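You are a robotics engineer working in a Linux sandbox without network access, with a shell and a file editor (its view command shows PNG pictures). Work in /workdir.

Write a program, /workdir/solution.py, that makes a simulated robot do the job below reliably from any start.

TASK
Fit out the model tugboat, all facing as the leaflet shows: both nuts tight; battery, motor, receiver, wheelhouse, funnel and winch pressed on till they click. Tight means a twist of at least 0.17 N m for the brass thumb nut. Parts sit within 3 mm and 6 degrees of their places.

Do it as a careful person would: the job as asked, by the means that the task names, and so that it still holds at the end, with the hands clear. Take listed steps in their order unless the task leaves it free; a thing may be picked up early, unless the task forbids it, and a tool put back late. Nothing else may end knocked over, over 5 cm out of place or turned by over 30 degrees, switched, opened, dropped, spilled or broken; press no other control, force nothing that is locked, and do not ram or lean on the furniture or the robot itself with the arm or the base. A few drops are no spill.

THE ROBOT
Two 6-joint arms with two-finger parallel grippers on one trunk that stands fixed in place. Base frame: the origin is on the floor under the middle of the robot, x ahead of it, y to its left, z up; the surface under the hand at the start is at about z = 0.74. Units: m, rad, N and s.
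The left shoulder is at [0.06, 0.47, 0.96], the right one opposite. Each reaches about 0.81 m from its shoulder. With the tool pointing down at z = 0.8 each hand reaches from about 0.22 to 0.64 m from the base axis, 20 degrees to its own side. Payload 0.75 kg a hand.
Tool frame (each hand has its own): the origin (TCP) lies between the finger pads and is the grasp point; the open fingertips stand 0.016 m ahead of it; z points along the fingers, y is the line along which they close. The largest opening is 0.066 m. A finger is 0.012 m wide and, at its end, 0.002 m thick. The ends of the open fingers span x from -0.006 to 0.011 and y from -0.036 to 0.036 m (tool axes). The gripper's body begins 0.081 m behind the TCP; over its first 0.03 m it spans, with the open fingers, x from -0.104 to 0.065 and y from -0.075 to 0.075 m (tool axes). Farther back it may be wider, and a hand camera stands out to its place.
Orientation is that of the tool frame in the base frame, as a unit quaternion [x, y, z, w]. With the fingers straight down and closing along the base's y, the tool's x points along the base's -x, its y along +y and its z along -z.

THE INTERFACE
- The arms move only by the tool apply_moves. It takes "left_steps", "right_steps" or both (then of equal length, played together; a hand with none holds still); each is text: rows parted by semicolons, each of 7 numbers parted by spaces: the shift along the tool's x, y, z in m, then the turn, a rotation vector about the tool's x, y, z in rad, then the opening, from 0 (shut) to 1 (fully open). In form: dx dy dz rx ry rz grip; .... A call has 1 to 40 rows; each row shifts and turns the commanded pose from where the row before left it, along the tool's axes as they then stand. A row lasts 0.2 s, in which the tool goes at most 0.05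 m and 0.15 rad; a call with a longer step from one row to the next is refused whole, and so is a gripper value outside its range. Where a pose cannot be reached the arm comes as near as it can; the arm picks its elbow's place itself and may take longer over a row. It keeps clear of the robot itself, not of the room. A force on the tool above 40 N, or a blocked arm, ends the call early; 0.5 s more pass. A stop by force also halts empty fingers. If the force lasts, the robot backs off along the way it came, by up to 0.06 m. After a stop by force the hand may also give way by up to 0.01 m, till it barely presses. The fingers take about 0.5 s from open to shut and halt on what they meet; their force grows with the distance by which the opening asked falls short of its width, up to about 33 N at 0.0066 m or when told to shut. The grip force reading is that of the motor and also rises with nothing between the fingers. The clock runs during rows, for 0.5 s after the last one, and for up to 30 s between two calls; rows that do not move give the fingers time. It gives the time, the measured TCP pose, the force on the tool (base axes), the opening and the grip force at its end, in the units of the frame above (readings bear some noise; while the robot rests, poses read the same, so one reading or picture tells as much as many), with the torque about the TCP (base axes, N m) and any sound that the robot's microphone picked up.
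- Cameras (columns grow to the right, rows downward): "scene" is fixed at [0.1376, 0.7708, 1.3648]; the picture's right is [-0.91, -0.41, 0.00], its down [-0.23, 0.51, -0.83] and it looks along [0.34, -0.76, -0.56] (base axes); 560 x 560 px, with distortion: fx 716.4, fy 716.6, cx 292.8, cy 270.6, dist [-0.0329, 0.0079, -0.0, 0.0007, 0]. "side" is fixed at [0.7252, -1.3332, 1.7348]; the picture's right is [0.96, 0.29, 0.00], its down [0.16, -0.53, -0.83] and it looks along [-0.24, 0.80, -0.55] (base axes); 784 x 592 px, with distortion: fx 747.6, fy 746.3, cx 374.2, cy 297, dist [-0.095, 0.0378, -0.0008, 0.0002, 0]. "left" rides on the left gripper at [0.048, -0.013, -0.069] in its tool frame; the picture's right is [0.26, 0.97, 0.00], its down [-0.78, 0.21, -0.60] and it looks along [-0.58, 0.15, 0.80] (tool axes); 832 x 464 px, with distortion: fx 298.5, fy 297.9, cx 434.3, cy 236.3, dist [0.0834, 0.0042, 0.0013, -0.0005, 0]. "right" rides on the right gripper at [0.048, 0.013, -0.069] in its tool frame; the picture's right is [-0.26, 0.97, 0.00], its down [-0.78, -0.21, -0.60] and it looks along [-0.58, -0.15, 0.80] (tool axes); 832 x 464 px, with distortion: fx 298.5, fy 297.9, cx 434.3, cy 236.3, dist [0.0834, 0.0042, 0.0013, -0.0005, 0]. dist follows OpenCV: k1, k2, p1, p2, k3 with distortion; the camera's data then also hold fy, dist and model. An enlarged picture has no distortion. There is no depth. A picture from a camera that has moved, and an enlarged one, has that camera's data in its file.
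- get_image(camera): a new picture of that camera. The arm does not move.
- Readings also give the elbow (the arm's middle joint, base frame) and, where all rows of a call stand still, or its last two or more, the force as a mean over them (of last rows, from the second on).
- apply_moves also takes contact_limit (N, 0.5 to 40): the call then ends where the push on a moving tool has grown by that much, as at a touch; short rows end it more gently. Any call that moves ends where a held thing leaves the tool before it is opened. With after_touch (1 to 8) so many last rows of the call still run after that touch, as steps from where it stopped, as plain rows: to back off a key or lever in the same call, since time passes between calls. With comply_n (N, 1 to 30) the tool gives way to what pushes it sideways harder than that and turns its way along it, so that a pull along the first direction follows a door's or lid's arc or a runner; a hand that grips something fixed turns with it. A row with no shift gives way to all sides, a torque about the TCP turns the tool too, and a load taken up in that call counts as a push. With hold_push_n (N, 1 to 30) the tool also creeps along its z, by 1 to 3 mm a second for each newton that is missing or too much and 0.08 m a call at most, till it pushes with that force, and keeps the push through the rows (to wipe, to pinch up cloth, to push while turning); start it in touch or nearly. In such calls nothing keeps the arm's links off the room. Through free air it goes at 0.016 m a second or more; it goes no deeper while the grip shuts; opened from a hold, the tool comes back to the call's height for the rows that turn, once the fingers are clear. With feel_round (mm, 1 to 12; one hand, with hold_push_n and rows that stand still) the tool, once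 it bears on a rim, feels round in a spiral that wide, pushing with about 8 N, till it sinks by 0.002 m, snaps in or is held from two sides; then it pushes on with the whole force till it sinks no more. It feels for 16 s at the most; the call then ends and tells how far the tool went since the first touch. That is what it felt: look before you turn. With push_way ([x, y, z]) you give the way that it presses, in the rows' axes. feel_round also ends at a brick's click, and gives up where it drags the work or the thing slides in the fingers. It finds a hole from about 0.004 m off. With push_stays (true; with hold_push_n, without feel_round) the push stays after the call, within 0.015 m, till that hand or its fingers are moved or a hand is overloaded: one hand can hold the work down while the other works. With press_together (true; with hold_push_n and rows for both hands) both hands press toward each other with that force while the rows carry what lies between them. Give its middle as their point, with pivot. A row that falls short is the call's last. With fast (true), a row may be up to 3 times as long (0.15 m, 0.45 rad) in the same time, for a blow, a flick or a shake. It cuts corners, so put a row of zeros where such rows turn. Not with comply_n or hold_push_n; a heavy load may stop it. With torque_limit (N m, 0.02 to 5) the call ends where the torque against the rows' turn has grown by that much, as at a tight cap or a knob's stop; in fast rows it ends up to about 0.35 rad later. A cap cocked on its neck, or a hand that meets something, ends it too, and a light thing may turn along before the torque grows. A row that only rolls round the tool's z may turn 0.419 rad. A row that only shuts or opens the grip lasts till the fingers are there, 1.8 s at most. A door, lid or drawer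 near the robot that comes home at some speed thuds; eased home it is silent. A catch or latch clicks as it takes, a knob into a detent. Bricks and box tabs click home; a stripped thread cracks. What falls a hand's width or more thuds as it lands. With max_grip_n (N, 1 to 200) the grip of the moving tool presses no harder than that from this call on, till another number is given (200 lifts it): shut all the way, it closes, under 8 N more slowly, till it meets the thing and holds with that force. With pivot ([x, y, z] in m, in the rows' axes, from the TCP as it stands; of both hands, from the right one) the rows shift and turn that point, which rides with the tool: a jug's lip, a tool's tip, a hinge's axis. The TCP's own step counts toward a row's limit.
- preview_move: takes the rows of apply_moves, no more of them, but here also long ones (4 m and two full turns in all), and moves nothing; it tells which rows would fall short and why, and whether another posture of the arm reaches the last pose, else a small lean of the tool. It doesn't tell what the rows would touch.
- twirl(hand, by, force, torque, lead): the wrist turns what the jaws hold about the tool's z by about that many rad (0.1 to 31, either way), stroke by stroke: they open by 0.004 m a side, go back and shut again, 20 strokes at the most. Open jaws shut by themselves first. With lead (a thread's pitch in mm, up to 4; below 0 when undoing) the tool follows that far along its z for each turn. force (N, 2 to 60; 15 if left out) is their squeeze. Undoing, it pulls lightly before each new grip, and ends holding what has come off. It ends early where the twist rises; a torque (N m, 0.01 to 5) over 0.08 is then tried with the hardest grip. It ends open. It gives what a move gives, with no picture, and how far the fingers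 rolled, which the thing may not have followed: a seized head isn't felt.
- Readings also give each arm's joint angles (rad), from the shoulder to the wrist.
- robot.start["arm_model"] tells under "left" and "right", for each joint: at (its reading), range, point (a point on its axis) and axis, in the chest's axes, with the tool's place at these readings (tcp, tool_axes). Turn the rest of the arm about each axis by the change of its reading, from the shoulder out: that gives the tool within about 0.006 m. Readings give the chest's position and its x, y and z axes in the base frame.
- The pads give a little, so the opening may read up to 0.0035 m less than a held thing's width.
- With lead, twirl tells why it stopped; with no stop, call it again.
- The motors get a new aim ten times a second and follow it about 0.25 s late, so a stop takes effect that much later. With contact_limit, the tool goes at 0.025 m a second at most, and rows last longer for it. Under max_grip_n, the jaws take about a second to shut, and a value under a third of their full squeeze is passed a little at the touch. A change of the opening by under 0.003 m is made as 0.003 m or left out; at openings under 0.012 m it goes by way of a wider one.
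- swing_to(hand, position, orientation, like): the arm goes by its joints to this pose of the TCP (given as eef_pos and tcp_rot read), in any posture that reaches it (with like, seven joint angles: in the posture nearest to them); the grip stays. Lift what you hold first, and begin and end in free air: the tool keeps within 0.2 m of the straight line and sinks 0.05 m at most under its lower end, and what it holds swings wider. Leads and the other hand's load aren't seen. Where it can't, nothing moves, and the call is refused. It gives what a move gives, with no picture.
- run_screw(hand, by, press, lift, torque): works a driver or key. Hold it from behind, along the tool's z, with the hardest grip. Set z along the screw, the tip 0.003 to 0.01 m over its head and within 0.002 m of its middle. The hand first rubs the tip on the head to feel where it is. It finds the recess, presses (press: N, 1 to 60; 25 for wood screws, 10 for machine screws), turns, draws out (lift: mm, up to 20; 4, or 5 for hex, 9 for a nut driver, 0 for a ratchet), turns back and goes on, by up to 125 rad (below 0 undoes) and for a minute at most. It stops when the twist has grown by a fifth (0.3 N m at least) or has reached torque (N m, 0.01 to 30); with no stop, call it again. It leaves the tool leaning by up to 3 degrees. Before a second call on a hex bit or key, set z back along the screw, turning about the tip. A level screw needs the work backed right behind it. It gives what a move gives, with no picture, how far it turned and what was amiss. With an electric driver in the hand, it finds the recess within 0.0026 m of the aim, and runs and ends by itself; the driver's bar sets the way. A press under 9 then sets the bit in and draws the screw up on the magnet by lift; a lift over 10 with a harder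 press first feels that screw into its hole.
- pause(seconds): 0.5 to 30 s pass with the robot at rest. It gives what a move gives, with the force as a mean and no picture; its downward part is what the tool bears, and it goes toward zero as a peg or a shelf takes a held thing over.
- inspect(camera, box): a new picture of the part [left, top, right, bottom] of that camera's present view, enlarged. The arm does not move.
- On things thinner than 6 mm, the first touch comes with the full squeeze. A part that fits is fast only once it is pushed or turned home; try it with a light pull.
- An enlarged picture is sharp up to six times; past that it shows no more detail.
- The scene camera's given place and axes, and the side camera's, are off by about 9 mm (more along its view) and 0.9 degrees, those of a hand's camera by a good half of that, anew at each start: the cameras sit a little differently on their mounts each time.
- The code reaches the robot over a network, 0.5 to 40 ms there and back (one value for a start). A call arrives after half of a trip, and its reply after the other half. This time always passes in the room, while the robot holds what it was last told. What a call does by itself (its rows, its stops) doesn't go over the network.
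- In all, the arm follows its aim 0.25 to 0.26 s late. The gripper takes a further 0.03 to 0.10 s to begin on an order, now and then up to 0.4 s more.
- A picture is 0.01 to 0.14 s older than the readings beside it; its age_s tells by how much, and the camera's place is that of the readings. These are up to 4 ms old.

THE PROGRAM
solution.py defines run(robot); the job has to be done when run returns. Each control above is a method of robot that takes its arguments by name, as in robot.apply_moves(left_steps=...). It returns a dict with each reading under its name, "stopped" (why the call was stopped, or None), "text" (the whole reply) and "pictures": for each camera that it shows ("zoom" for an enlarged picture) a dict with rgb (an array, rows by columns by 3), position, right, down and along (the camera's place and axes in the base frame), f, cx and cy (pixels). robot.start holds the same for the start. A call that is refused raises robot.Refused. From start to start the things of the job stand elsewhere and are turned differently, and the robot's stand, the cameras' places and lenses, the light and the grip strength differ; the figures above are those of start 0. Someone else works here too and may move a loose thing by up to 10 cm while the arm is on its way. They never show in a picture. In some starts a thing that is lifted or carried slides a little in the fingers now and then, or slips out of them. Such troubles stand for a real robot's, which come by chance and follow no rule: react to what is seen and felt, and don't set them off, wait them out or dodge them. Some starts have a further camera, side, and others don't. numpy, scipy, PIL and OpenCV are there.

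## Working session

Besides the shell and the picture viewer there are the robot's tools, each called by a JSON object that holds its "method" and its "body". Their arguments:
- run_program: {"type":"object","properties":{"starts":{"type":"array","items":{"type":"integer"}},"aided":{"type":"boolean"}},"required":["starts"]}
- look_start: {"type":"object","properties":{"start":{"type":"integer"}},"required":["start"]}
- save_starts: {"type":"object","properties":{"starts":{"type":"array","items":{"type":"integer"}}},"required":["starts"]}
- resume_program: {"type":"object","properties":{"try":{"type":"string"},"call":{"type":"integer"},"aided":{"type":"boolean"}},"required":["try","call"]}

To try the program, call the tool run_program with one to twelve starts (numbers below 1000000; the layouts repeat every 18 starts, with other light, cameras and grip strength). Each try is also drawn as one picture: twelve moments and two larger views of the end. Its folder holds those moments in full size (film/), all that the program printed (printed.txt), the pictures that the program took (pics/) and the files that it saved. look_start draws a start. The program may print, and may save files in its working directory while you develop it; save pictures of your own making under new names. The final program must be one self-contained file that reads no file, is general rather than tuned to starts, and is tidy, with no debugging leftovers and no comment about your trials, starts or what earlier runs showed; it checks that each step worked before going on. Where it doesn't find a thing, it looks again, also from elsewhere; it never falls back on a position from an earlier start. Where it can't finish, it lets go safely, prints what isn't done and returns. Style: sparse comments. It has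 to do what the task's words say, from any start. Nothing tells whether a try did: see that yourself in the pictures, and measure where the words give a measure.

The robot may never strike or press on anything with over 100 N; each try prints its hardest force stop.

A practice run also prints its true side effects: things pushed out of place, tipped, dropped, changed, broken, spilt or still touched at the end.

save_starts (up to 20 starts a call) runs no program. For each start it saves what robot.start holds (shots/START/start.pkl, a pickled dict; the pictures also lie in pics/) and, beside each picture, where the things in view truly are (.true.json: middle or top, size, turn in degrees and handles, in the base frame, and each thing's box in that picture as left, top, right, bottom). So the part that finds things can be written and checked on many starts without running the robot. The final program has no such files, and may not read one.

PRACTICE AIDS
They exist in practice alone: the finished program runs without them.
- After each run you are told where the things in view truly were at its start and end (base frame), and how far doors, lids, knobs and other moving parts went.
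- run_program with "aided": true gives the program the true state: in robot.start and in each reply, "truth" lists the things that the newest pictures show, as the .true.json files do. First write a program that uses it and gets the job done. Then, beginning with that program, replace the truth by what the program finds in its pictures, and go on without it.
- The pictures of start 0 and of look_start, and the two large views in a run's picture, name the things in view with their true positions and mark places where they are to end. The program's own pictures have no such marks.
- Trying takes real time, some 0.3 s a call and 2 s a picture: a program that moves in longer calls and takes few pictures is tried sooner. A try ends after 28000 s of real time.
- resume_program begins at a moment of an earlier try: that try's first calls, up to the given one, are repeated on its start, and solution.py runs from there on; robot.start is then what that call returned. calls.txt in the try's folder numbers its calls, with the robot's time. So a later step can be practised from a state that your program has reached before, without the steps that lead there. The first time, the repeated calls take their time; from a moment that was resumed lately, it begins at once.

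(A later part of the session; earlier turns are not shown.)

```bash
cd /workdir; cat src/j_plan.py src/k_scene.py
```

```text
# ---------------------------------------------------------------- grasps and ways

GAP = 4 * MM
PLATFORM_X, PLATFORM_Z = 0.168, 0.845
SKEWS = np.array([0, -10, 10, -20, 20, -30, 30]) * DEG
TILTS = np.r_[-45:46:5, -42.5, 42.5, -47.5, 47.5] * DEG
DETOUR = 4.0
YAWS = np.array([flat((0, 0, 0), yaw * DEG) for yaw in range(0, 360, 30)])


def laid(T):
    return flat((*T[:2, 3], TABLE), yaw_of(T))


def rested(T):
    """The pose laid flat on the table, unless it is well above it."""
    return laid(T) if T[2, 3] < TABLE + 8 * MM else T


class Stuck(Trouble):
    pass


class Thing:
    """Its seat is its pose in the hull's axes once it is set in; it is done once it is also fast.
    A lost thing has to be looked for; a fallen one may lie any way up; it was missed where it was sought in vain.
    Give tells how much of the usual margins may be spent on getting at it; shunned are the grasps that went wrong."""

    seat, arm, missed, shunned, give, tries, steps = None, None, (), (), 0.0, 0, 0
    done = started = lost = fallen = False

    def __init__(self, kind, T):
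        self.kind, self.model, self.T = kind, kind.model, T

    @property
    def tumbled(self):
        return self.T[2, 2] < np.cos(20 * DEG)

    @property
    def ungauged(self):
        """Only the fingers can tell whether a fallen bar lies on its foot or on its side."""
        return self.kind is BAR and self.fallen and not self.tumbled

    @property
    def rest(self):
        """Which of its kind's rests it is nearest to."""
        return (self.kind.turns[:, None, :3, :3] @ self.kind.rests[:, 2, :3, None])[..., 0].dot(self.T[2, :3]).max(0).argmax()

    def settled(self):
        """The rest that it topples into, and that rest's level pose."""
        R = self.kind.rests[self.rest]
        T = max(self.T @ self.kind.turns, key=lambda T: T[2, :3] @ R[2, :3])
        return self.rest, rested(T @ inv(R))

    @property
    def top(self):
        return (self.kind.shell @ self.T[2, :3]).max() + self.T[2, 3]

    @property
    def middle(self):
        return apply(self.T, self.kind.middle)


class Grasp:
    """A tool pose in a part's axes. A skewed one turns the part square as the fingers shut."""

    skew = 0

    def __init__(self, kind, T, width, contact, point):
        self.T = self.square = T @ inv(point)
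        self.width, self.contact, self.point, self.opening = width, contact, point, width + 2 * GAP
        if kind in SMALL:
            sound = abs(span(kind.model, self.T) - width) < 2.5 * MM
        else:
            sound = kind.model.room(apply(self.T, BODY_POINTS) - UP * 4 * MM).min() > 3 * MM
        self.cost = 0 if sound else np.inf

    def skewed(self, skew):
        other = copy.copy(self)
        other.skew, other.opening = skew, self.width / np.cos(skew) + 18 * MM * abs(np.tan(skew)) + 2 * GAP
        other.cost += (skew / (0.2 if self.width < 0.042 else 0.1)) ** 2 if other.opening <= FULL_OPEN else np.inf
        return other


@functools.cache
def grasps(kind):
    found = []
    for (way, width, (x, y, z), tip), turn, tilt in itertools.product(kind.grips, (-90, 90), TILTS):
        contact = np.array([x, y, max(z, tip + (z - tip) * np.cos(tilt) + 5 * abs(np.sin(tilt)))]) * MM
        found.append(Grasp(kind, upright(contact, (way + turn) * DEG, tilt), width * MM, contact, shift(*(TIP - UP * (z - tip) * MM))))
    return found


@functools.cache
def turning_grasps(kind):
    """Grasps from all round, for a part that has tumbled."""
    found = []
    for (axis, width, contact), side, tilt in itertools.product(kind.holds, (1, -1), np.arange(0, 360, 5) * DEG):
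        y, z = np.eye(3)[axis] * side, np.eye(3)[axis - 1]
        T = pose(np.c_[np.cross(y, z), y, z] @ rot([0, tilt, 0]), np.multiply(contact, MM))
        found.append(Grasp(kind, T, width * MM, T[:3, 3], shift(*(TIP - UP * 2 * MM))))
    return [grasp for grasp in found if grasp.cost == 0]


def swivel(p, angle):
    return flat(p, angle) @ shift(*-p)


def levelled(tools):
    """Tool poses swung about the fingertips till the fingers close on the level."""
    y = tools[..., :3, 1] * [1, 1, 0] + 1e-9
    x = np.cross(y, tools[..., :3, 2]) + 1e-18
    out = tools.copy()
    out[..., :3, :3] = np.stack([v / norm(v)[..., None] for v in (x, y, np.cross(x, y))], -1)
    out[..., :3, 3] += (tools - out)[..., :3, :3] @ TIP
    return out


class Planner:
    """Weighs the ways of moving one thing among the others."""

    def __init__(self, arms, table, thing, others):
        self.arms, self.table, self.thing, self.kind = arms, table, thing, thing.kind
        self.others = [other for other in others if thing.seat is None or other.seat is None]
        self.turning = thing.tumbled
        self.choice = turning_grasps(self.kind) if self.turning else grasps(self.kind)

    def room(self, tools, opening, load=np.zeros((0, 3)), give=0.0):
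        """The least distance of the hand and the points of its load from all else, for each tool pose."""
        points = np.float32(np.vstack([load, hand_points(opening)]))
        P = points @ np.float32(tools[:, :3, :3].transpose(0, 2, 1)) + np.float32(tools[:, None, :3, 3])
        x, y, z = P.transpose(2, 0, 1).copy()
        free = np.minimum(self.table.room(P) + 0.015 * self.thing.give, np.maximum(x - PLATFORM_X, z - PLATFORM_Z))
        least = np.minimum(free.min(1), z[:, -len(BODY_POINTS):].min(1) - TABLE - 6 * MM)
        least[z.min(1) < TABLE + MM] = -1
        index, x, y, z = np.arange(z.size), x.ravel(), y.ravel(), z.ravel()
        for other in sorted(self.others, key=lambda other: -other.top):
            index = index[z[index] < other.top + 2 * MM]
            (cx, cy), radius = other.T[:2, 3].tolist(), float(other.kind.radius + 25 * MM)
            near = index[np.abs(y[index] - cy) < radius]
            near = near[np.abs(x[near] - cx) < radius]
            sunk = apply(inv(raised(other.T, (1.5 - give / 2) * MM)), P.reshape(-1, 3)[near])
            np.minimum.at(least, near // len(points), np.float32(other.model.room(sunk)))
        return least

    def heights(self, arm, way):
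        """How high the hand has to be on a way for it and its load to pass over everything."""
        levels = np.arange(TABLE + 0.02, TRAVEL + 0.03, 0.01)
        tools = np.repeat(way[:, None], len(levels), 1)
        tools[..., 2, 3] = levels - 16 * MM
        free = self.room(arm.chain.within(tools).reshape(-1, 4, 4), arm.width, apply(arm.grip, self.kind.shell))
        needed = np.where(free.reshape(len(way), -1) < 15 * MM, levels + 0.01, TABLE).max(1)
        needed = np.maximum(needed, np.maximum(np.r_[needed[1:], 0], np.r_[0, needed[:-1]]))
        return np.minimum(np.maximum.accumulate(needed), np.maximum.accumulate(needed[::-1])[::-1])

    def judge(self, arm, choice, poses, give=0.0):
        """The cost of each grasp at each of the thing's poses; infinite where it cannot be had."""
        tools, give = poses[:, None] @ np.array([grasp.T for grasp in choice]), max(give, self.thing.give)
        askew, tilt = np.abs(tools[..., 2, 1]), np.arccos(np.clip(-tools[..., 2, 2], -1, 1))
        cost = np.array([grasp.cost for grasp in choice]) + (tilt / 0.6) ** 2 + (askew / 0.25) ** 2
        cost[(askew > 0.7) | (tilt > 1.05)] = np.inf
        openings = np.array([grasp.opening for grasp in choice])
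        for opening in set(openings):
            which = tuple(np.argwhere(np.isfinite(cost) & (openings == opening)).T)
            T = levelled(tools[which])
            extra = 3 * np.exp(-np.maximum(arm.chain.slack(T), 0) / 0.02)
            extra[~(arm.chain.allows(T, give) & arm.chain.allows(raised(T, 0.05), give))] = np.inf
            left = np.flatnonzero(np.isfinite(extra))
            for k in range(0, len(left), 200):
                free = self.room(T[left[k:k + 200]], opening - give * MM, give=give)
                extra[left[k:k + 200]] += np.where(free > 0, 4 * np.exp(-np.abs(free) / 0.004), np.inf)
            cost[which] += extra
        return cost

    def judge_seat(self, arm, choice, seat, give=0.0):
        """Parts are best pressed on straight from above, and nuts can only be turned so."""
        tilt = np.arccos(np.clip([-(seat @ grasp.T)[2, 2] for grasp in choice], -1, 1))
        return self.judge(arm, choice, seat @ self.kind.turns, give) + (tilt / (0.1 if self.kind is NUT else 0.2)) ** 2

    def spare(self, P):
        """How much bare table is left round each set of points."""
        return np.min([clearance(self.others, P), self.table.room(P), self.table.at(self.table.edge, P) + self.kind.radius / 8], (0, 2))

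    def footprints(self, poses):
        corner, grid = self.thing.model.relief
        cells = np.argwhere(grid[::4, ::4, 1] < 2 * MM) * 4
        return level(corner[:2] + cells * MM, 2 * MM) @ poses[:, :3, :3].transpose(0, 2, 1) + poses[:, None, :3, 3]

    def stands(self, apart):
        """Level poses on the freest stretches of the table, by place and yaw."""
        P = plan_grid(0.012).reshape(-1, 3)
        P = P[(P[:, 0] > 0.235) & (P[:, 0] < 0.62) & (np.abs(P[:, 1]) < 0.42) & (self.table.at(self.table.edge, P) > 0.06)]
        rings = (np.vstack([circle(UP * 2 * MM, r * share) for share in (0.4, 1)]) for r in self.kind.radius + np.array([0, 0.024, 0.048]))
        spare = np.array([self.spare(P[:, None] + ring).clip(0, 0.024) for ring in rings])
        places = []
        for i in np.argsort(-spare.sum(0)):
            if spare[0, i] > 9 * MM and all(norm(P[i] - p) > apart for p in places):
                places.append(P[i])
        return np.array([flat(p) @ YAWS for p in places]).reshape(-1, len(YAWS), 4, 4)

    def weigh(self, poses):
        self.poses = poses.reshape(-1, 4, 4)
        self.cost = np.array([self.judge(arm, self.choice, self.poses) for arm in self.arms])

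    def onward(self):
        """For each arm and grasp: the least cost of setting the thing down, and of all that is left to do then."""
        return (self.cost + self.left[:, None]).min(1, initial=np.inf)

    def picks(self):
        """The cost of taking the thing as it lies, by arm, square grasp, skew and turn."""
        skews = SKEWS if self.kind in SMALL and (self.turning or not self.kind.round) else SKEWS[:1]
        cost = np.array([[self.judge(arm, [grasp.skewed(skew) for grasp in self.choice],
                                     swivel(self.thing.middle, skew) @ self.thing.T @ self.kind.turns)
                          for skew in skews] for arm in self.arms])
        tools = (self.thing.T @ self.kind.turns)[:, None] @ np.array([grasp.T for grasp in self.choice])
        for arm, tool in self.thing.shunned:
            cost[self.arms.index(arm)] += 2 * np.exp(-((tools - tool)[..., :3, :3] ** 2).sum((2, 3)) / 0.16)
        return cost.transpose(0, 3, 1, 2)

    def choose(self, picks, onward):
        total = picks + onward[:, :, None, None]
        arm, grasp, skew, turn = np.unravel_index(total.argmin(), total.shape)
        if np.isinf(total.min()):
            raise Stuck(f'no grasp on the {self.kind.name} leads on')
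        T = self.thing.T = self.thing.T @ self.kind.turns[turn]
        self.chosen, chosen = grasp, self.choice[grasp].skewed(SKEWS[skew])
        chosen.T = inv(T) @ swivel(self.thing.middle, chosen.skew) @ T @ chosen.square
        log('plan', self.kind.name, self.arms[arm].side, 'w', round(chosen.width / MM), 'tilt', round(np.arcsin((T @ chosen.T)[2, 0]) / DEG), 'skew', round(chosen.skew / DEG), 'cost', round(picks[arm, grasp, skew, turn], 1), round(onward[arm, grasp], 1))
        return self.arms[arm], chosen

    def toward(self, seat):
        """The arm and grasp with which to begin the way to a seat, if need be by way of stands on the table."""
        if self.turning:
            return self.toward_upright()
        picks = self.picks()
        onward = direct = np.array([self.judge_seat(arm, self.choice, seat).min(0) for arm in self.arms])
        if self.thing.ungauged:
            onward = direct = np.tile([0 if grasp.width < 0.02 else np.inf for grasp in self.choice], (2, 1))
        self.weigh(np.zeros((0, 4, 4)))
        self.left = np.zeros(0)
        roundabout = (picks.min((2, 3)) + direct).min() > picks.min() + direct.min() + DETOUR
        if self.kind in SMALL and (roundabout or self.thing.fallen):
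            self.weigh(self.stands(0.034))
            for _ in range(3):
                left = (self.cost + onward[:, None]).min((0, 2)).reshape(-1, len(YAWS))
                self.left = DETOUR + (np.repeat(left.min(1), len(YAWS)) if self.kind.round else left.ravel())
                onward = np.minimum(direct, self.onward())
        return self.choose(picks, onward)

    def toward_upright(self):
        """The same for the way back onto the part's foot, a quarter turn at a time. It may be let go leaning a little."""
        rests = [R for R in self.kind.rests if R[2, 2] > self.thing.T[2, 2] - 0.3]
        for lean in np.array([(1, 0, 0), (-1, 0, 0), (0, 1, 0), (0, -1, 0)]) * 12 * DEG:
            rests.append(pose(rot(lean), -UP * (self.kind.shell @ rot(lean)[2]).min()))
        self.weigh(self.stands(0.09)[:8, :, None] @ np.array(rests))
        up, height = self.poses[:, 2, 2], np.ptp(self.poses[:, 2, :3] @ self.kind.shell.T, axis=1)
        self.left = np.where(up > 0.97, 60 * (1 - up), np.inf)
        for _ in range(4):
            self.left = np.where(up > 0.97, self.left, DETOUR + 60 * height + (self.cost + self.onward()[:, None]).min((0, 2)))
        return self.choose(self.picks(), self.onward())

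    def next_place(self, arm, seat):
        """Where to put the thing as it now sits in the fingers: a turn on its seat, or else a pose on the table."""
        actual = copy.copy(arm.grasp)
        actual.T, actual.cost, actual.opening = inv(arm.grip), 0, actual.width + 1.5 * GAP
        misfit = np.array([norm(gap(grasp.T, actual.T) * [30, 30, 30, 1, 1, 1]) for grasp in self.choice])
        unfit = self.turning or self.thing.ungauged or misfit.min() > 0.25
        direct = self.judge_seat(arm, [actual], seat, give=1.5)[:, 0] + (np.inf if unfit else 0)
        near = (misfit < misfit.min() + 0.25) | (np.arange(len(misfit)) == self.chosen)
        detour = self.cost[self.arms.index(arm)] + self.left[:, None] + np.where(near, 20 * (misfit - misfit.min()), np.inf)
        log('onward', round(direct.min(), 1), round(detour.min(initial=np.inf), 1), round(misfit.min(), 2))
        if direct.min() < detour.min(initial=np.inf):
            return self.kind.turns[direct.argmin()], None
        if np.isinf(detour).all():
            raise Trouble(f'the {self.kind.name} sits badly in the fingers')
        place, grasp = np.unravel_index(detour.argmin(), detour.shape)
        T = self.poses[place] @ self.choice[grasp].T @ arm.grip
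        return None, raised(T, TABLE - apply(T, self.kind.shell)[:, 2].min())

    def to_table(self, poses, costs):
        """The arm, grasp and pose for a move to one of the poses."""
        self.weigh(poses)
        self.left = costs
        arm, grasp = self.choose(self.picks(), self.onward())
        return arm, grasp, poses[(self.cost[self.arms.index(arm), :, self.chosen] + costs).argmin()]



# ---------------------------------------------------------------- what is known of the table

SURVEY = ((0.28, 0.1, 1.0, 0, 15), (0.3, 0.12, 0.98, -70, 10), (0.3, 0.0, 1.0, 0, 0), (0.42, 0.1, 1.0, -60, 10),
          (0.45, 0.1, 0.98, 60, 0), (0.5, 0.15, 1.0, 0, 20), (0.52, 0.2, 0.98, -90, 0), (0.52, 0.3, 1.0, 0, 15),
          (0.4, 0.3, 1.0, 0, 20), (0.3, 0.3, 1.0, 0, 10))
STILL = spread(1, 1, 1, 0.1, 0.1, 0.3)
LYING = spread(2.5, 2.5, 0.5, 0.3, 0.3, 4)
PERCHED = spread(3, 3, 4, 10, 10, 6)


class Scene:
    busy = attempt = None

    def __init__(self, robot):
        self.robot = robot
        self.arms = [Arm(robot, side) for side in ('left', 'right')]
        self.sightings, self.things = [], []

    def others(self, thing=None):
        return [other for other in self.things if other is not thing and not other.lost]

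    def park(self, arm):
        arm.travel(upright((0.27, np.sign(arm.chain.shoulder[1]) * 0.5, 1.02)))

    def use(self, arm):
        if arm is not self.busy:
            self.park(self.arms[arm is self.arms[0]])
            self.busy = arm

    def learn(self, view, place, found):
        self.sightings.append(Sighting(view.arm.calibration, view.q, place, found))
        adjust([arm.calibration for arm in self.arms], self.sightings)

    def survey(self):
        views = []
        for arm in self.arms:
            self.use(arm)
            side = np.sign(arm.chain.shoulder[1])
            for x, y, z, yaw, pitch in SURVEY:
                arm.travel(upright((x, side * y, z), side * yaw * DEG, pitch * DEG))
                views.append(arm.picture())
        return views

    def search(self, kind, pattern, views, height, foot=0.0):
        best = None
        for T in match(pattern, views, height, foot, keep=4):
            view = max(views, key=lambda v: visible(v, apply(T, kind.model.points[::10]))[1].sum())
            found = settle(kind.model, [view], inv(camera(view)) @ T, doubt(view, T, spread(3, 3, 1, 0.1, 0.1, 2)),
                           own_fingers(view))
            if best is None or found.support > best[0].support:
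                best = found, view, T
        return best

    def confirm(self, kind, place, view):
        found = settle(kind.model, [view], inv(camera(view)) @ place.T, doubt(view, place.T, STILL), own_fingers(view))
        if found.support > 0.35 and found.count > 40:
            self.learn(view, place, found)

    def calibrate(self, views):
        """Finds the deck and the hull, and from them where the hands and their cameras truly are."""
        P, deck = plan_grid(0.01), None

        def green(view):
            tone, weight = flatten(view, P)
            return weight.any() and ((greenness(tone, weight) > 0.5) * weight).sum()

        for arm in self.arms:
            own = sorted((v for v in views if v.arm is arm), key=green, reverse=True)
            self.learn(own[0], None, find_fingers(own))
            found, view, T = self.search(DECK, DECK_PATTERN, own[:1], PLATE_Z * MM)
            deck = deck or Place(T)
            self.learn(view, deck, found)
            for view in own[1:]:
                self.confirm(DECK, deck, view)
        found, best, T = self.search(HULL, HULL_PATTERN, views, RIM_Z * MM)
        hull = Place(T)
        self.learn(best, hull, found)
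        for view in views:
            if view is not best:
                self.confirm(HULL, hull, view)
        self.hull, self.deck = Thing(HULL, hull.T), Thing(DECK, deck.T)
        self.hull.seat = np.eye(4)
        self.things += [self.hull, self.deck]

    def look_at(self, spot, earlier=(), enlarged=False):
        """A steep, clear view of a spot, from elsewhere than the earlier ones."""
        options = []
        for arm in self.arms:
            mount = arm.calibration.mount
            for yaw, pitch in itertools.product(range(0, 360, 20), range(-50, 21, 10)):
                T = upright((0, 0, 0), yaw * DEG, pitch * DEG)
                eye, sight = apply(T, mount[:3, 3]), T[:3, :3] @ mount[:3, :3] @ (0, -0.2, 1)
                T[:3, 3] = spot - eye + sight * (TRAVEL + eye[2] - spot[2]) / sight[2]
                eye += T[:3, 3]
                if arm.chain.allows(T):
                    back = inv(self.hull.T)
                    hidden = np.isfinite(HULL.model.entry(apply(back, eye), apply(back, spot[None]), 0.02)[0][0])
                    used = sum(np.exp(-norm(camera(view)[:3, 3] - eye) / 0.06) for view in earlier)
                    options.append((-sight[2] / norm(sight) - 0.3 * hidden - 0.3 * used + 0.03 * (arm is self.busy), arm, T))
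        if not options:
            raise Trouble('a place is out of sight')
        _, arm, T = max(options, key=lambda o: o[0])
        self.use(arm)
        arm.opening = FULL_OPEN
        arm.travel(T)
        view = arm.picture()
        if enlarged:
            middle = np.clip(visible(view, spot[None])[0][0], view.size / 6, view.size * 5 / 6)
            view = arm.picture([*(middle - view.size / 6), *(middle + view.size / 6)])
        view.spot = spot
        find_ground(view, self.others())
        return view

    def look_behind_hull(self, views):
        spots = [p for p in apply(self.hull.T, level(inset(OUTLINE, -45), 5) * MM) if p[0] > self.hull.T[0, 3] + 0.07]
        for _ in range(3):
            seen = sum(worth(view, np.array(spots), self.things)[1] for view in views)
            if seen.min() < 1.5:
                views.append(self.look_at(spots[seen.argmin()], views))

    def find_parts(self, views):
        """Finds every small part; doubtful ones get a closer look."""
        for view in views:
            find_ground(view, self.things)
        self.look_behind_hull(views)
        table = Table(views, self.things)
        found = recognise(views, table.spots, table, self.things)
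        for _ in range(6):
            doubts = [rival for kind in SMALL for rival in self.doubtful(kind, len(kind.seats), found, views[len(SURVEY) * 2:])]
            if not doubts:
                break
            spot = doubts[0][:3, 3]
            log('doubt', np.round(spot, 3))
            views.append(self.look_at(spot, views))
            found = [f for f in found if norm(f[2][:3, 3] - spot) > 0.04]
            found += recognise(views, table.spots[norm(table.spots - spot) < 0.03], table, self.things)
            found.sort(key=lambda f: -f[0])
        log('found', ' '.join(f'{kind.name[:3]}{score * 100:.0f}' for score, kind, _ in found))
        for kind in SMALL:
            self.things += [Thing(kind, T) for _, other, T in found if other is kind][:len(kind.seats)]
        self.table = Table(views, self.things)
        for kind in SMALL:
            for _ in range(len(kind.seats) - sum(thing.kind is kind for thing in self.things)):
                self.things.append(Thing(kind, shift(0.12, 0, 0) @ self.hull.T))
                self.things[-1].lost = True

    @staticmethod
    def doubtful(kind, count, found, looks):
        """Poses of the last part of a kind and of its rival, if it is close and they have had no look yet."""
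        pair = [f for f in found if f[1] is kind][count - 1:count + 1]
        if len(pair) < 2 or pair[0][0] > pair[1][0] + 0.07:
            return []
        return [T for _, _, T in pair if all(norm(look.spot - T[:3, 3]) > 0.03 for look in looks)]

    def in_sight(self, view, thing, T=None):
        """All that may hide a thing from the view, in the camera's axes."""
        back, spot = inv(camera(view)), (thing.T if T is None else T)[:2, 3]
        near = [other for other in self.others(thing) if norm(other.T[:2, 3] - spot) < other.kind.radius + thing.kind.radius + 0.13]
        return [(other.model, back @ other.T) for other in near] + own_fingers(view)

    def locate(self, view, thing, cov):
        found = settle(thing.model, [view], inv(camera(view)) @ thing.T, doubt(view, thing.T, cov), self.in_sight(view, thing))
        log('locate', thing.kind.name, round(found.support, 2), found.count, fm(gap(thing.T, camera(view) @ found.T)))
        return found

    def ground(self, P, thing):
        """The points P, moved up or down to the table, the deck or the boat."""
        P, eye = level(P[:, :2], TABLE), P.mean(0) + UP * 100
        under = [other for other in self.others(thing) if other.kind is DECK or other.seat is not None]
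        share = np.min([np.ones(len(P))] + [o.model.entry(apply(inv(o.T), eye), apply(inv(o.T), P))[0] for o in under], 0)
        return P + (1 - share[:, None]) * (eye - P)

    def seek(self, thing, views, spots, count):
        """The likeliest pose of a small part near the spots, and how well it shows."""
        kind, others, results = thing.kind, self.others(thing), [(0.0, thing.T)]
        rests = [k for k in range(len(kind.rests)) if (kind, k) != (BAR, ON_SIDE)] if thing.fallen else [thing.rest]
        guesses = guess_poses(kind, rests, views, self.ground(spots, thing), others, count)
        if not thing.lost:
            guesses.append(thing.settled())
        for rest, T in guesses:
            model, scores = kind.resting[rest], []
            for view in sorted(views, key=lambda view: worth(view, apply(T, model.points), others)[1].mean())[-2:]:
                around, cov = self.in_sight(view, thing, T), LYING if T[2, 3] < TABLE + 4 * MM else PERCHED
                found = settle(model, [view], inv(camera(view)) @ T, doubt(view, T, cov), around)
                scores.append(found.support / 2 + resemblance(view, model, found.T, kind.size + 7 * MM, around))
            T = camera(view) @ found.T @ kind.rests[rest]
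            known = not thing.lost and kind.unlike(T, thing.T) < 1
            doubts = sum(norm(spot - apply(T, kind.middle)) < 0.025 for spot in thing.missed)
            results.append((np.mean(scores) - 0.1 * doubts + 0.02 * (rest == 0) + 0.06 * known, T))
        log('seek', kind.name, ' '.join('%.2f/%.0f' % (s, np.arccos(min(T[2, 2], 1)) / DEG) for s, T in sorted(results, key=lambda r: -r[0])[:5]))
        return max(results, key=lambda result: result[0])
```

```bash
cd /workdir; cat src/l_hands.py src/m_job.py src/z_run.py
```

```text
# ---------------------------------------------------------------- taking and placing

NUDGED = spread(4, 4, 0.7, 0.2, 0.2, 1.5)
GRIPPED = spread(0.7, 0.7, 0.2, 0.6, 0.6, 1)
SLID = spread(3, 3, 3, 5, 5, 5)
SEATED = spread(1.5, 1.5, 1.5, 2, 2, 2)
ON_STUD = spread(0.6, 0.6, 3, 0.5, 0.5, 0.1)
AROUND = level(np.indices((16, 16)).reshape(2, -1).T - 7.5, 0) * 2 * MM
TWIST = 0.25


def overlap(thing, tool):
    """How far the fingertips reach down past a thing's top."""
    return thing.top - apply(tool, TIP)[2] + 5 * MM * abs(tool[2, 0])


class Hands(Scene):
    def planner(self, thing):
        return Planner(self.arms, self.table, thing, self.others(thing))

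    def move_boat(self, T):
        for thing in self.things:
            if thing.seat is not None:
                thing.T = T @ thing.seat

    def see_boat(self, view, cov=NUDGED):
        self.move_boat(laid(self.hull.T))
        base = self.hull if self.deck.seat is None else self.deck
        found = self.locate(view, base, cov)
        if found.support < 0.4:
            raise Lost(self.hull)
        self.move_boat(camera(view) @ found.T @ inv(base.seat))

    def see_after_knock(self):
        self.see_boat(self.look_at(raised(self.hull.T, RIM_Z * MM)[:3, 3]), NUDGED * 4)
        if self.deck.seat is None:
            self.see_lying(self.look_at(self.deck.middle), self.deck)

    def see_lying(self, view, thing):
        if thing.seat is not None:
            return self.see_boat(view)
        if thing.kind is DECK:
            thing.T = rested(thing.T)
            found = self.locate(view, thing, NUDGED if thing.T[2, 3] < TABLE + MM else PERCHED)
            sure, T = found.support > 0.35, camera(view) @ found.T
        else:
            find_ground(view, self.others())
            score, T = self.seek(thing, [view], thing.middle + AROUND, 12 if thing.fallen else 3)
            sure = score > (0.5 if thing.fallen else 0.4)
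        if not sure:
            thing.missed += (thing.middle,)
            raise Lost(thing)
        thing.T = T

    def find_part(self, thing, views, spot, radius):
        others = self.others(thing)
        for view in views:
            find_ground(view, others)
        P = plan_grid(CELL)
        share, seen = clutter_map(views, others)
        boat = clearance([self.hull, self.deck], P + UP * 2 * MM) < 0.02
        odd = (share > 0.55) & (seen > 0.02) & (clearance(others, P + UP * 2 * MM) > 4 * MM)
        spots = P[(boat | broad(odd, 0.009)) & (norm(P - spot) < radius) & (self.table.edge > 0) & (self.table.other > 0)]
        for _ in range(2 if len(spots) else 0):
            score, T = self.seek(thing, views, spots, 14)
            if score < 0.5:
                break
            spot, close = apply(T, thing.kind.middle), []
            for _ in range(2):
                close.append(self.look_at(spot, close, enlarged=True))
            score, T = self.seek(thing, close, spot + AROUND, 14)
            show(self, close[-1], 'close', [Thing(thing.kind, T)], 1)
            if score > 0.62:
                return T
            thing.missed += (spot,)

    def find_boat(self, thing, views):
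        """The pose of the hull or the loose deck; a fallen deck may lie on the hull."""
        base = self.deck if self.deck.seat is not None else thing
        pattern, height = (DECK_PATTERN, PLATE_Z) if base is self.deck else (HULL_PATTERN, RIM_Z)
        feet = [base.seat[2, 3]] if base.seat is not None else [0, 0.04, 0.088] if base.fallen else [0]
        found, view, _ = max((self.search(base.kind, pattern, views, height * MM, foot) for foot in feet),
                             key=lambda result: result[0].support)
        log('again', found.support, found.count)
        if found.support > 0.45:
            return camera(view) @ found.T @ inv(np.eye(4) if base.seat is None else base.seat)

    def find_again(self, thing):
        """Looks for a thing round the place where it was last known, then over the whole table."""
        spot, views = laid(thing.T)[:3, 3], []
        for radius in (0.11, 0.2, 1.0):
            if radius < 1:
                for _ in range(2):
                    views.append(self.look_at(spot, views))
            else:
                views += self.survey()
                self.look_behind_hull(views)
            T = self.find_part(thing, views, spot, radius) if thing.kind in SMALL else self.find_boat(thing, views)
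            if T is not None:
                thing.T, thing.lost = T, False
                return self.move_boat(self.hull.T)
        raise Stuck(f'the {thing.kind.name} is not to be found')

    def see_held(self, view):
        """Measures how the held part sits in the fingers."""
        arm, thing = view.arm, view.arm.held
        mount = arm.calibration.mount
        firm, slid = (settle(thing.model, [view], inv(mount) @ grip, cov, self.in_sight(view, thing))
                      for grip, cov in ((arm.first_grip, GRIPPED), (arm.grip, SLID)))
        log('held', thing.kind.name, round(firm.support, 2), firm.count, fm(gap(arm.first_grip, mount @ firm.T)), 'slid', round(slid.support, 2), slid.count, fm(gap(arm.first_grip, mount @ slid.T)))
        arm.grip = mount @ firm.T
        if slid.support > firm.support + 0.07:
            arm.grip = arm.first_grip = mount @ slid.T
        thing.T = arm.T @ arm.grip

    def approach(self, arm, thing, grasp):
        """Hovers over a thing; False if it turns out to lie otherwise than was planned for."""
        self.use(arm)
        planned, goal = thing.T, levelled(thing.T @ grasp.T)
        self.attempt = thing, (arm, goal)
        over, lifts = raised(goal, overlap(thing, goal) + 25 * MM), np.arange(0, 0.1, 0.01)
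        arm.opening = min(grasp.opening + 16 * MM, FULL_OPEN)
        tight = self.planner(thing).room(np.array([raised(over, lift) for lift in lifts]), arm.opening) < 8 * MM
        extra = (lifts[tight] + 0.01).max(initial=0)
        arm.travel(raised(over, extra))
        if extra:
            arm.opening = grasp.opening
            arm.lower(over, grasp.point, 2 * MM, extra)
        view = arm.picture()
        self.see_lying(view, thing)
        show(self, view, 'lying', [thing])
        thing.T = min(thing.T @ thing.kind.turns, key=lambda T: norm(gap(planned, T)[3:]))
        off = gap(planned, thing.T)
        return norm(off[:3]) < 9 * MM and norm(off[3:]) < 14 * DEG

    def take(self, arm, thing, grasp, planner):
        goal, wide = levelled(thing.T @ grasp.T), min(grasp.opening + 8 * MM, FULL_OPEN)
        arm.opening = wide if planner.room(goal[None], wide)[0] > 3 * MM else grasp.opening
        arm.lower(goal, grasp.point, 1.8 * MM, overlap(thing, goal))
        if (goal - arm.T)[2, 3] > 2 * MM:
            arm.rise(0.01)
            arm.lower(goal, grasp.point, 1.8 * MM)
        there = norm(((goal - arm.T) @ grasp.point)[:3, 3]) < 8 * MM
        if there:
            arm.open(0)
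        log('shut', arm.width, grasp.width, fm(gap(goal, arm.T)))
        if not there or abs(arm.width + MM - grasp.width) > 3.5 * MM:
            empty = arm.width < 3 * MM and thing.kind in SMALL
            arm.open(grasp.opening)
            arm.rise(0.05)
            if empty:
                thing.missed += (thing.middle,)
                raise Lost(thing)
            raise Trouble(f'the fingers missed the {thing.kind.name}')
        grip = inv(arm.T) @ thing.T
        R = turn_onto(grip[:3, :3] @ grasp.square[:3, 1], (0, 1, 0)) @ grip[:3, :3]
        arm.grip = arm.first_grip = pose(R, apply(grip, grasp.contact) * [1, 0, 1] - R @ grasp.contact)
        arm.held, arm.grasp = thing, grasp
        thing.fallen = thing.tumbled or thing.ungauged
        if thing.kind is not DECK or thing.T[2, 3] < TABLE + 0.01:
            thing.home = thing.T

    def gauge(self, arm):
        """Tells by its width how the bar in the fingers lies."""
        bar, broad_side_up = arm.held, arm.width > 14.2 * MM
        self.let_go(arm)
        bar.T, bar.fallen = bar.T @ BAR.rests[ON_SIDE * broad_side_up], False

    def lift(self, arm):
        arm.rise(0.03)
        view = arm.picture()
        self.see_held(view)
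        show(self, view, 'held', [arm.held])

    def carry(self, arm, T):
        arm.travel(T @ inv(arm.grip), functools.partial(self.planner(arm.held).heights, arm), 0.022)

    def let_go(self, arm):
        arm.relax()
        thing, arm.held = arm.held, None
        thing.T = arm.T @ arm.grip
        arm.open(FULL_OPEN if thing.kind is DECK else arm.grasp.width + 2 * GAP)
        arm.rise(0.05)

    def set_down(self, arm, T):
        self.carry(arm, raised(T, 0.025))
        arm.lower(raised(T, 2 * MM) @ inv(arm.grip), arm.grip, 3 * MM)
        arm.push(2, rest=4)
        log('set', fm(gap(T, arm.T @ arm.grip)), arm.force)
        thing = arm.held
        self.let_go(arm)
        thing.give, thing.missed = 0.0, ()
        if thing.kind in SMALL:
            rest, T = thing.settled()
            thing.T = T @ thing.kind.rests[rest]
            thing.fallen &= not (thing.kind is BAR and thing.tumbled)

    def drag(self, arm, way):
        """Slides the boat over the table, easing the hull's weight or bearing down on the loose-lying deck."""
        start, by_deck = arm.T, arm.held is self.deck
        if not by_deck:
            arm.play([arm.unstick()], rest=0)
        for share in np.minimum(np.arange(1, norm(way) / 0.025 + 4) * 0.025 / norm(way), 1):
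            left = (shift(*way * share) @ start - arm.T)[:3, 3] * [1, 1, 0.5]
            log('   drag', np.round(left / MM, 1), arm.force)
            if arm.halted or left @ way < 6 * MM * norm(way) and share == 1:
                break
            aims = line(arm.aim, shift(*left * (0.7 if share == 1 else 1)) @ arm.aim, 0.006)
            arm.push(3, aims) if by_deck else arm.play(aims)
        T = laid(arm.T @ arm.grip @ inv(arm.held.seat))
        for thing in self.things:
            if thing.middle[2] > TABLE + FLOOR_Z * MM:
                thing.T = T @ inv(self.hull.T) @ thing.T
        self.move_boat(T)

    def hover(self, arm, seat):
        """Carries the held part to just over its seat, and measures both."""
        kind = arm.held.kind
        heights = [kind.depth + 14 * MM]
        if seat[2, 3] < RIM_Z * MM:
            heights.insert(0, (STUD_TOP + 10) * MM - seat[2, 3])
        for height in heights:
            if height is heights[0]:
                self.carry(arm, raised(self.hull.T @ seat, height))
            else:
                arm.descend(raised(self.hull.T @ seat, height) @ inv(arm.grip))
            view = arm.picture()
            self.see_held(view)
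            if kind is not DECK:
                self.see_boat(view)
            show(self, view, 'hover', [arm.held, self.hull if self.deck.seat is None else self.deck])

    def insert(self, arm, seat):
        """Sets the held part onto its seat, feeling for it if need be; tells whether it sank in."""
        kind, goal = arm.held.kind, self.hull.T @ seat

        def on_rim():
            log('at', fm(gap(goal, arm.held.T)), arm.force)
            return gap(goal, arm.held.T)[2] > kind.perch + min((kind.depth - kind.perch) / 2, 4 * MM) and not arm.snapped

        arm.snapped = False
        arm.lower(raised(goal, kind.depth + 2 * MM) @ inv(arm.grip), arm.grip, 0.6 * MM)
        on_rim()
        for force in (3, 5):
            arm.push(force, rest=5)
            if not on_rim():
                break
        if on_rim() or arm.held.tries:
            arm.push(5, feel_round=4)
        return not on_rim()

    def press(self, arm, forces=(14, 22, 27)):
        for force in forces:
            if not arm.snapped:
                arm.push(force, rest=6)
                log('pressed', force, np.round(arm.T[:3, 3] / MM, 1), arm.force)
        arm.push(2, rest=5)

    def press_from_above(self, thing):
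        """Presses a part home with the shut fingertips."""
        arm = thing.arm
        goal = pose(self.hull.T[:3, :3] @ thing.tool[:3, :3], apply(thing.T, thing.kind.crown)) @ shift(*-TIP)
        arm.opening, arm.snapped = 0, False
        arm.travel(raised(goal, 0.025), lambda way: 0)
        arm.lower(raised(goal, 3 * MM), shift(*TIP), 1.5 * MM)
        self.press(arm, (4, 14, 22, 27, 30))
        arm.rise(0.05)
        arm.open(0.04)

    def grip_nut(self, nut, roll):
        """Takes a new grip on a nut on its stud; tells how high it stands."""
        arm = nut.arm
        arm.open(0.034)
        if arm.T[2, 3] < nut.T[2, 3] + 0.022:
            arm.rise(0.012)
        arm.roll(roll - arm.q[5])
        view = arm.picture()
        self.see_boat(view)
        nut.T = raised(nut.T, 4 * MM)
        found = self.locate(view, nut, ON_STUD)
        seat = self.hull.T @ nut.seat
        height = np.clip(gap(seat, camera(view) @ found.T)[2], 0, NUT.depth)
        nut.T = raised(seat, height)
        arm.lower(plumb(arm.T, apply(nut.T, UP * (TIP[2] + 8 * MM))), np.eye(4), 1.4 * MM)
        arm.open(0)
        log('nut', round(height / MM, 1), 'width', arm.width, np.round(apply(inv(arm.T), seat[:3, 3]) / MM, 1))
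        if abs(arm.width - 0.024) > 2 * MM:
            gone = arm.width < 0.02 and found.support < 0.3
            arm.open(0.034)
            if gone:
                nut.seat, nut.started = None, False
                raise Lost(nut)
            raise Trouble('the fingers missed the thumb nut')
        return height

    def tighten(self, nut):
        """Runs a nut down stroke by stroke. The last turns are short, as slipping pads walk off it."""
        arm, snug = nut.arm, False
        for _ in range(20):
            height = self.grip_nut(nut, np.clip(arm.q[5], -2.3, 2.3) if snug else -2.77)
            if not snug:
                snug = not arm.roll(5.55, torque_limit=0.13)
                continue
            arm.roll(0.4, torque_limit=TWIST)
            twist = -np.dot(arm.reply[arm.side + '_torque'], arm.read[:3, 2])
            log('TIGHT', arm.reply['stopped'], round(twist, 3))
            snug = twist > 0.09
            if 'torque' in str(arm.reply['stopped']) or twist > TWIST:
                nut.done, snug = height < 3.5 * MM, False
                if nut.done:
                    break
                arm.roll(-2.7 - arm.q[5])
        arm.open(0.034)
        arm.rise(0.05)

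    def inspect_seat(self, view, thing):
        """Whether the part lies as one that is set in should."""
        if thing.kind is not DECK:
            self.see_boat(view)
        seat = thing.T = raised(self.hull.T @ thing.seat, thing.kind.perch)
        snug, free = (self.locate(view, thing, cov) for cov in (STILL / 4, SEATED))
        thing.T = camera(view) @ free.T
        show(self, view, 'seated', [thing, self.hull])
        off = gap(seat, thing.T)
        near = norm(off[:3]) < 3 * MM and norm(off[3:]) < 6 * DEG
        return free.support > 0.25 and (near or snug.support > free.support - 0.05)


# ---------------------------------------------------------------- the job

NEAR = 0.372
ALL_SEATS = np.array([raised(seat, kind.height / 2) for kind in KINDS for seat in kind.seats])


class Job(Hands):
    def ease(self, T):
        """By how much the hardest seat of a hull at T is within reach from straight above."""
        tools = np.array([upright(p) for p in (T @ ALL_SEATS)[:, :3, 3]])
        return np.max([arm.chain.slack(raised(tools, 0.05)) for arm in self.arms], 0).min()

    def free_way(self, *ignored):
        """How the hull can be drawn toward the robot."""
        planner = self.planner(self.hull)
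        planner.others = [other for other in planner.others if other not in ignored]
        steps = np.arange(0, max(self.hull.T[0, 3] - NEAR, 0) + MM, 4 * MM)
        spare = planner.spare(planner.footprints(np.array([shift(-d, 0, 0) @ laid(self.hull.T) for d in steps])))
        free = np.logical_and.accumulate(spare >= np.clip(spare[0] - MM, MM, 9 * MM))
        return np.array([-steps[free].max(initial=0), 0, 0])

    def clear_deck(self):
        """Lays the loose deck along the table's edge."""
        planner, T = self.planner(self.deck), laid(self.deck.T)
        square = yaw_of(T) + wrap(2 * (yaw_of(self.hull.T) - yaw_of(T))) / 2
        poses = np.array([flat((x, T[1, 3] + y, TABLE), yaw) for x in np.arange(0.243, T[0, 3], 0.005)
                          for y in np.arange(-0.06, 0.061, 0.02) for yaw in (yaw_of(T), square)]).reshape(-1, 4, 4)
        poses = poses[planner.spare(planner.footprints(poses)) > 5 * MM] if len(poses) else poses
        front = np.array([apply(S, DECK.model.points)[:, 0].max() for S in (T, *poses)])
        if front.min() < front[0] - 0.01:
            arm, grasp, place = planner.to_table(poses, 150 * front[1:] + 10 * np.abs(poses[:, 1, 3] - T[1, 3]))
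            if self.approach(arm, self.deck, grasp):
                self.take(arm, self.deck, grasp, planner)
                self.lift(arm)
                self.set_down(arm, place)
                self.see_lying(arm.picture(), self.deck)

    def make_room(self, thing):
        """Draws the hull into easy reach, as far as the other things let it; tells whether it tried to."""
        handle = self.hull if self.deck.seat is None else self.deck
        easy = self.ease(self.hull.T) > (0.012 if handle is self.hull else 0.002)
        perched = handle is self.hull and self.deck.T[2, 3] > TABLE + 0.01
        if perched or easy and handle.done and not thing.give:
            return False
        way = self.free_way()
        if handle is self.hull and self.ease(shift(*way) @ self.hull.T) < 0.012 and self.free_way(self.deck)[0] < way[0] - 0.012:
            self.clear_deck()
            way = self.free_way()
        if norm(way) < (0.03 if easy else 0.01):
            return False
        log('room', np.round(way, 3), round(self.ease(self.hull.T), 3), round(self.ease(shift(*way) @ self.hull.T), 3))
        planner = self.planner(handle)
        arm, grasp, _ = planner.to_table((shift(*way) @ handle.T)[None], np.zeros(1))
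        if self.approach(arm, handle, grasp):
            self.take(arm, handle, grasp, planner)
            self.drag(arm, way)
            self.let_go(arm)
            self.hull.done = True
            if handle is self.deck and not any(other.started for other in self.things):
                handle.done, handle.tries, handle.home = False, 0, handle.T
            else:
                self.see_boat(arm.picture(), NUDGED * 4)
        return True

    def choose(self, kind, seat):
        """Of the parts of a kind that are left, the one that lies most toward this seat's end or side."""
        left = [thing for thing in self.things if thing.kind is kind and not thing.done]
        toward = self.hull.T[:3, :3] @ (seat - np.mean(kind.seats, 0))[:3, 3]
        return max(left, key=lambda thing: thing.T[:3, 3] @ toward)

    def advance(self, thing, seat):
        """Takes a part one move nearer to its seat."""
        planner = self.planner(thing)
        arm, grasp = planner.toward(laid(self.hull.T) @ seat)
        if thing.kind is DECK and thing.T[2, 3] < TABLE + 0.01:
            self.use(arm)
            arm.opening = FULL_OPEN
            arm.travel(raised(self.hull.T @ seat @ grasp.T, 0.04))
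            self.see_boat(arm.picture())
        if not self.approach(arm, thing, grasp):
            return
        self.take(arm, thing, grasp, planner)
        if thing.ungauged and grasp.width < 0.02 and not grasp.skew:
            return self.gauge(arm)
        self.lift(arm)
        turn, place = planner.next_place(arm, self.hull.T @ seat)
        if turn is None:
            return self.set_down(arm, place)
        seat = seat @ turn
        for _ in range(3):
            self.hover(arm, seat)
            checkpoint(self, 'over', thing, seat, arm)
            if self.insert(arm, seat):
                self.press(arm, (14, 22, 27) if thing.kind.clicks else (4,))
                thing.seat, thing.arm, thing.tool = seat, arm, inv(self.hull.T) @ arm.T
                thing.done = arm.snapped and thing.kind.clicks
                self.let_go(arm)
                if thing.kind is DECK:
                    self.move_boat(laid(thing.T @ inv(seat)))
                return
            arm.rise(0.04)
        thing.fallen = True
        raise Trouble('it does not go in')

    def fasten(self, thing):
        """Checks a part that was set in, and presses or screws it home. One that sits badly counts as loose again."""
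        arm, kind = thing.arm, thing.kind
        self.use(arm)
        arm.opening = max(arm.opening, 0.034)
        over = raised(self.hull.T @ thing.tool, 0.045)
        if norm(gap(over, arm.T)[:3]) > 0.02:
            arm.travel(over)
        thing.tries += 1
        placed = thing.started or self.inspect_seat(arm.picture(), thing)
        if kind.clicks:
            self.press_from_above(thing)
            thing.done = arm.snapped
        elif kind is not NUT:
            thing.done = placed or self.inspect_seat(self.look_at(thing.middle), thing) or thing.tries > 2
        elif placed or thing.tries > 2:
            thing.started = True
            return self.tighten(thing)
        if not thing.done:
            thing.seat, thing.fallen = None, True

    def free_hands(self):
        for arm in self.arms:
            if arm.held and arm.held.seat is None:
                self.set_down(arm, arm.held.home)
            elif arm.held:
                self.let_go(arm)

    def pending(self):
        """The seats that are still to be filled, in the leaflet's order: (kind, number) pairs."""
        return [(kind, k) for kind in KINDS for k in range(sum(t.kind is kind and t.done for t in self.things), len(kind.seats))]

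    def take_step(self, thing, seat):
        self.attempt = None
        self.free_hands()
        if any(arm.jolted for arm in self.arms):
            self.arms[0].jolted = self.arms[1].jolted = False
            self.see_after_knock()
        for other in self.things:
            if other.lost and (other is thing or other.kind not in SMALL):
                self.find_again(other)
        if thing.seat is not None:
            self.fasten(thing)
        elif not self.make_room(thing):
            self.advance(thing, seat)

    def fit(self, kind, number):
        """Works on a seat for as long as it is the next one."""
        thing, why = self.choose(kind, kind.seats[number]), 'it does not go in'
        while self.pending()[:1] == [(kind, number)]:
            thing.steps += 1
            if thing.steps > 36 or thing.give > 3:
                raise Trouble(f'the {kind.name} could not be fitted: {why}')
            try:
                self.take_step(thing, kind.seats[number])
            except Trouble as trouble:
                log(type(trouble).__name__.upper(), trouble)
                why = str(trouble)
                if isinstance(trouble, Lost):
                    trouble.thing.lost = True
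                    trouble.thing.fallen |= trouble.thing.kind in SMALL
                elif isinstance(trouble, Stuck):
                    thing.give += 1.5
                elif self.attempt:
                    self.attempt[0].shunned += self.attempt[1:]
        self.move_boat(self.hull.T)

    def prepare(self):
        views = self.survey()
        self.calibrate(views)
        self.find_parts(views)

    def withdraw(self):
        """Lets go of what is held and takes both hands clear."""
        for _ in range(3):
            with contextlib.suppress(Trouble, self.robot.Refused):
                self.free_hands()
                for arm in self.arms:
                    self.park(arm)
                return


def run(robot):
    job = Job(robot)
    try:
        job.prepare()
        while job.pending():
            job.fit(*job.pending()[0])
    except (Trouble, robot.Refused) as trouble:
        print('Stopped:', trouble)
    job.withdraw()
    left = [kind.name for kind, _ in job.pending()]
    print('Not fitted: ' + ', '.join(left) if left else 'The tugboat is fitted out.')
```

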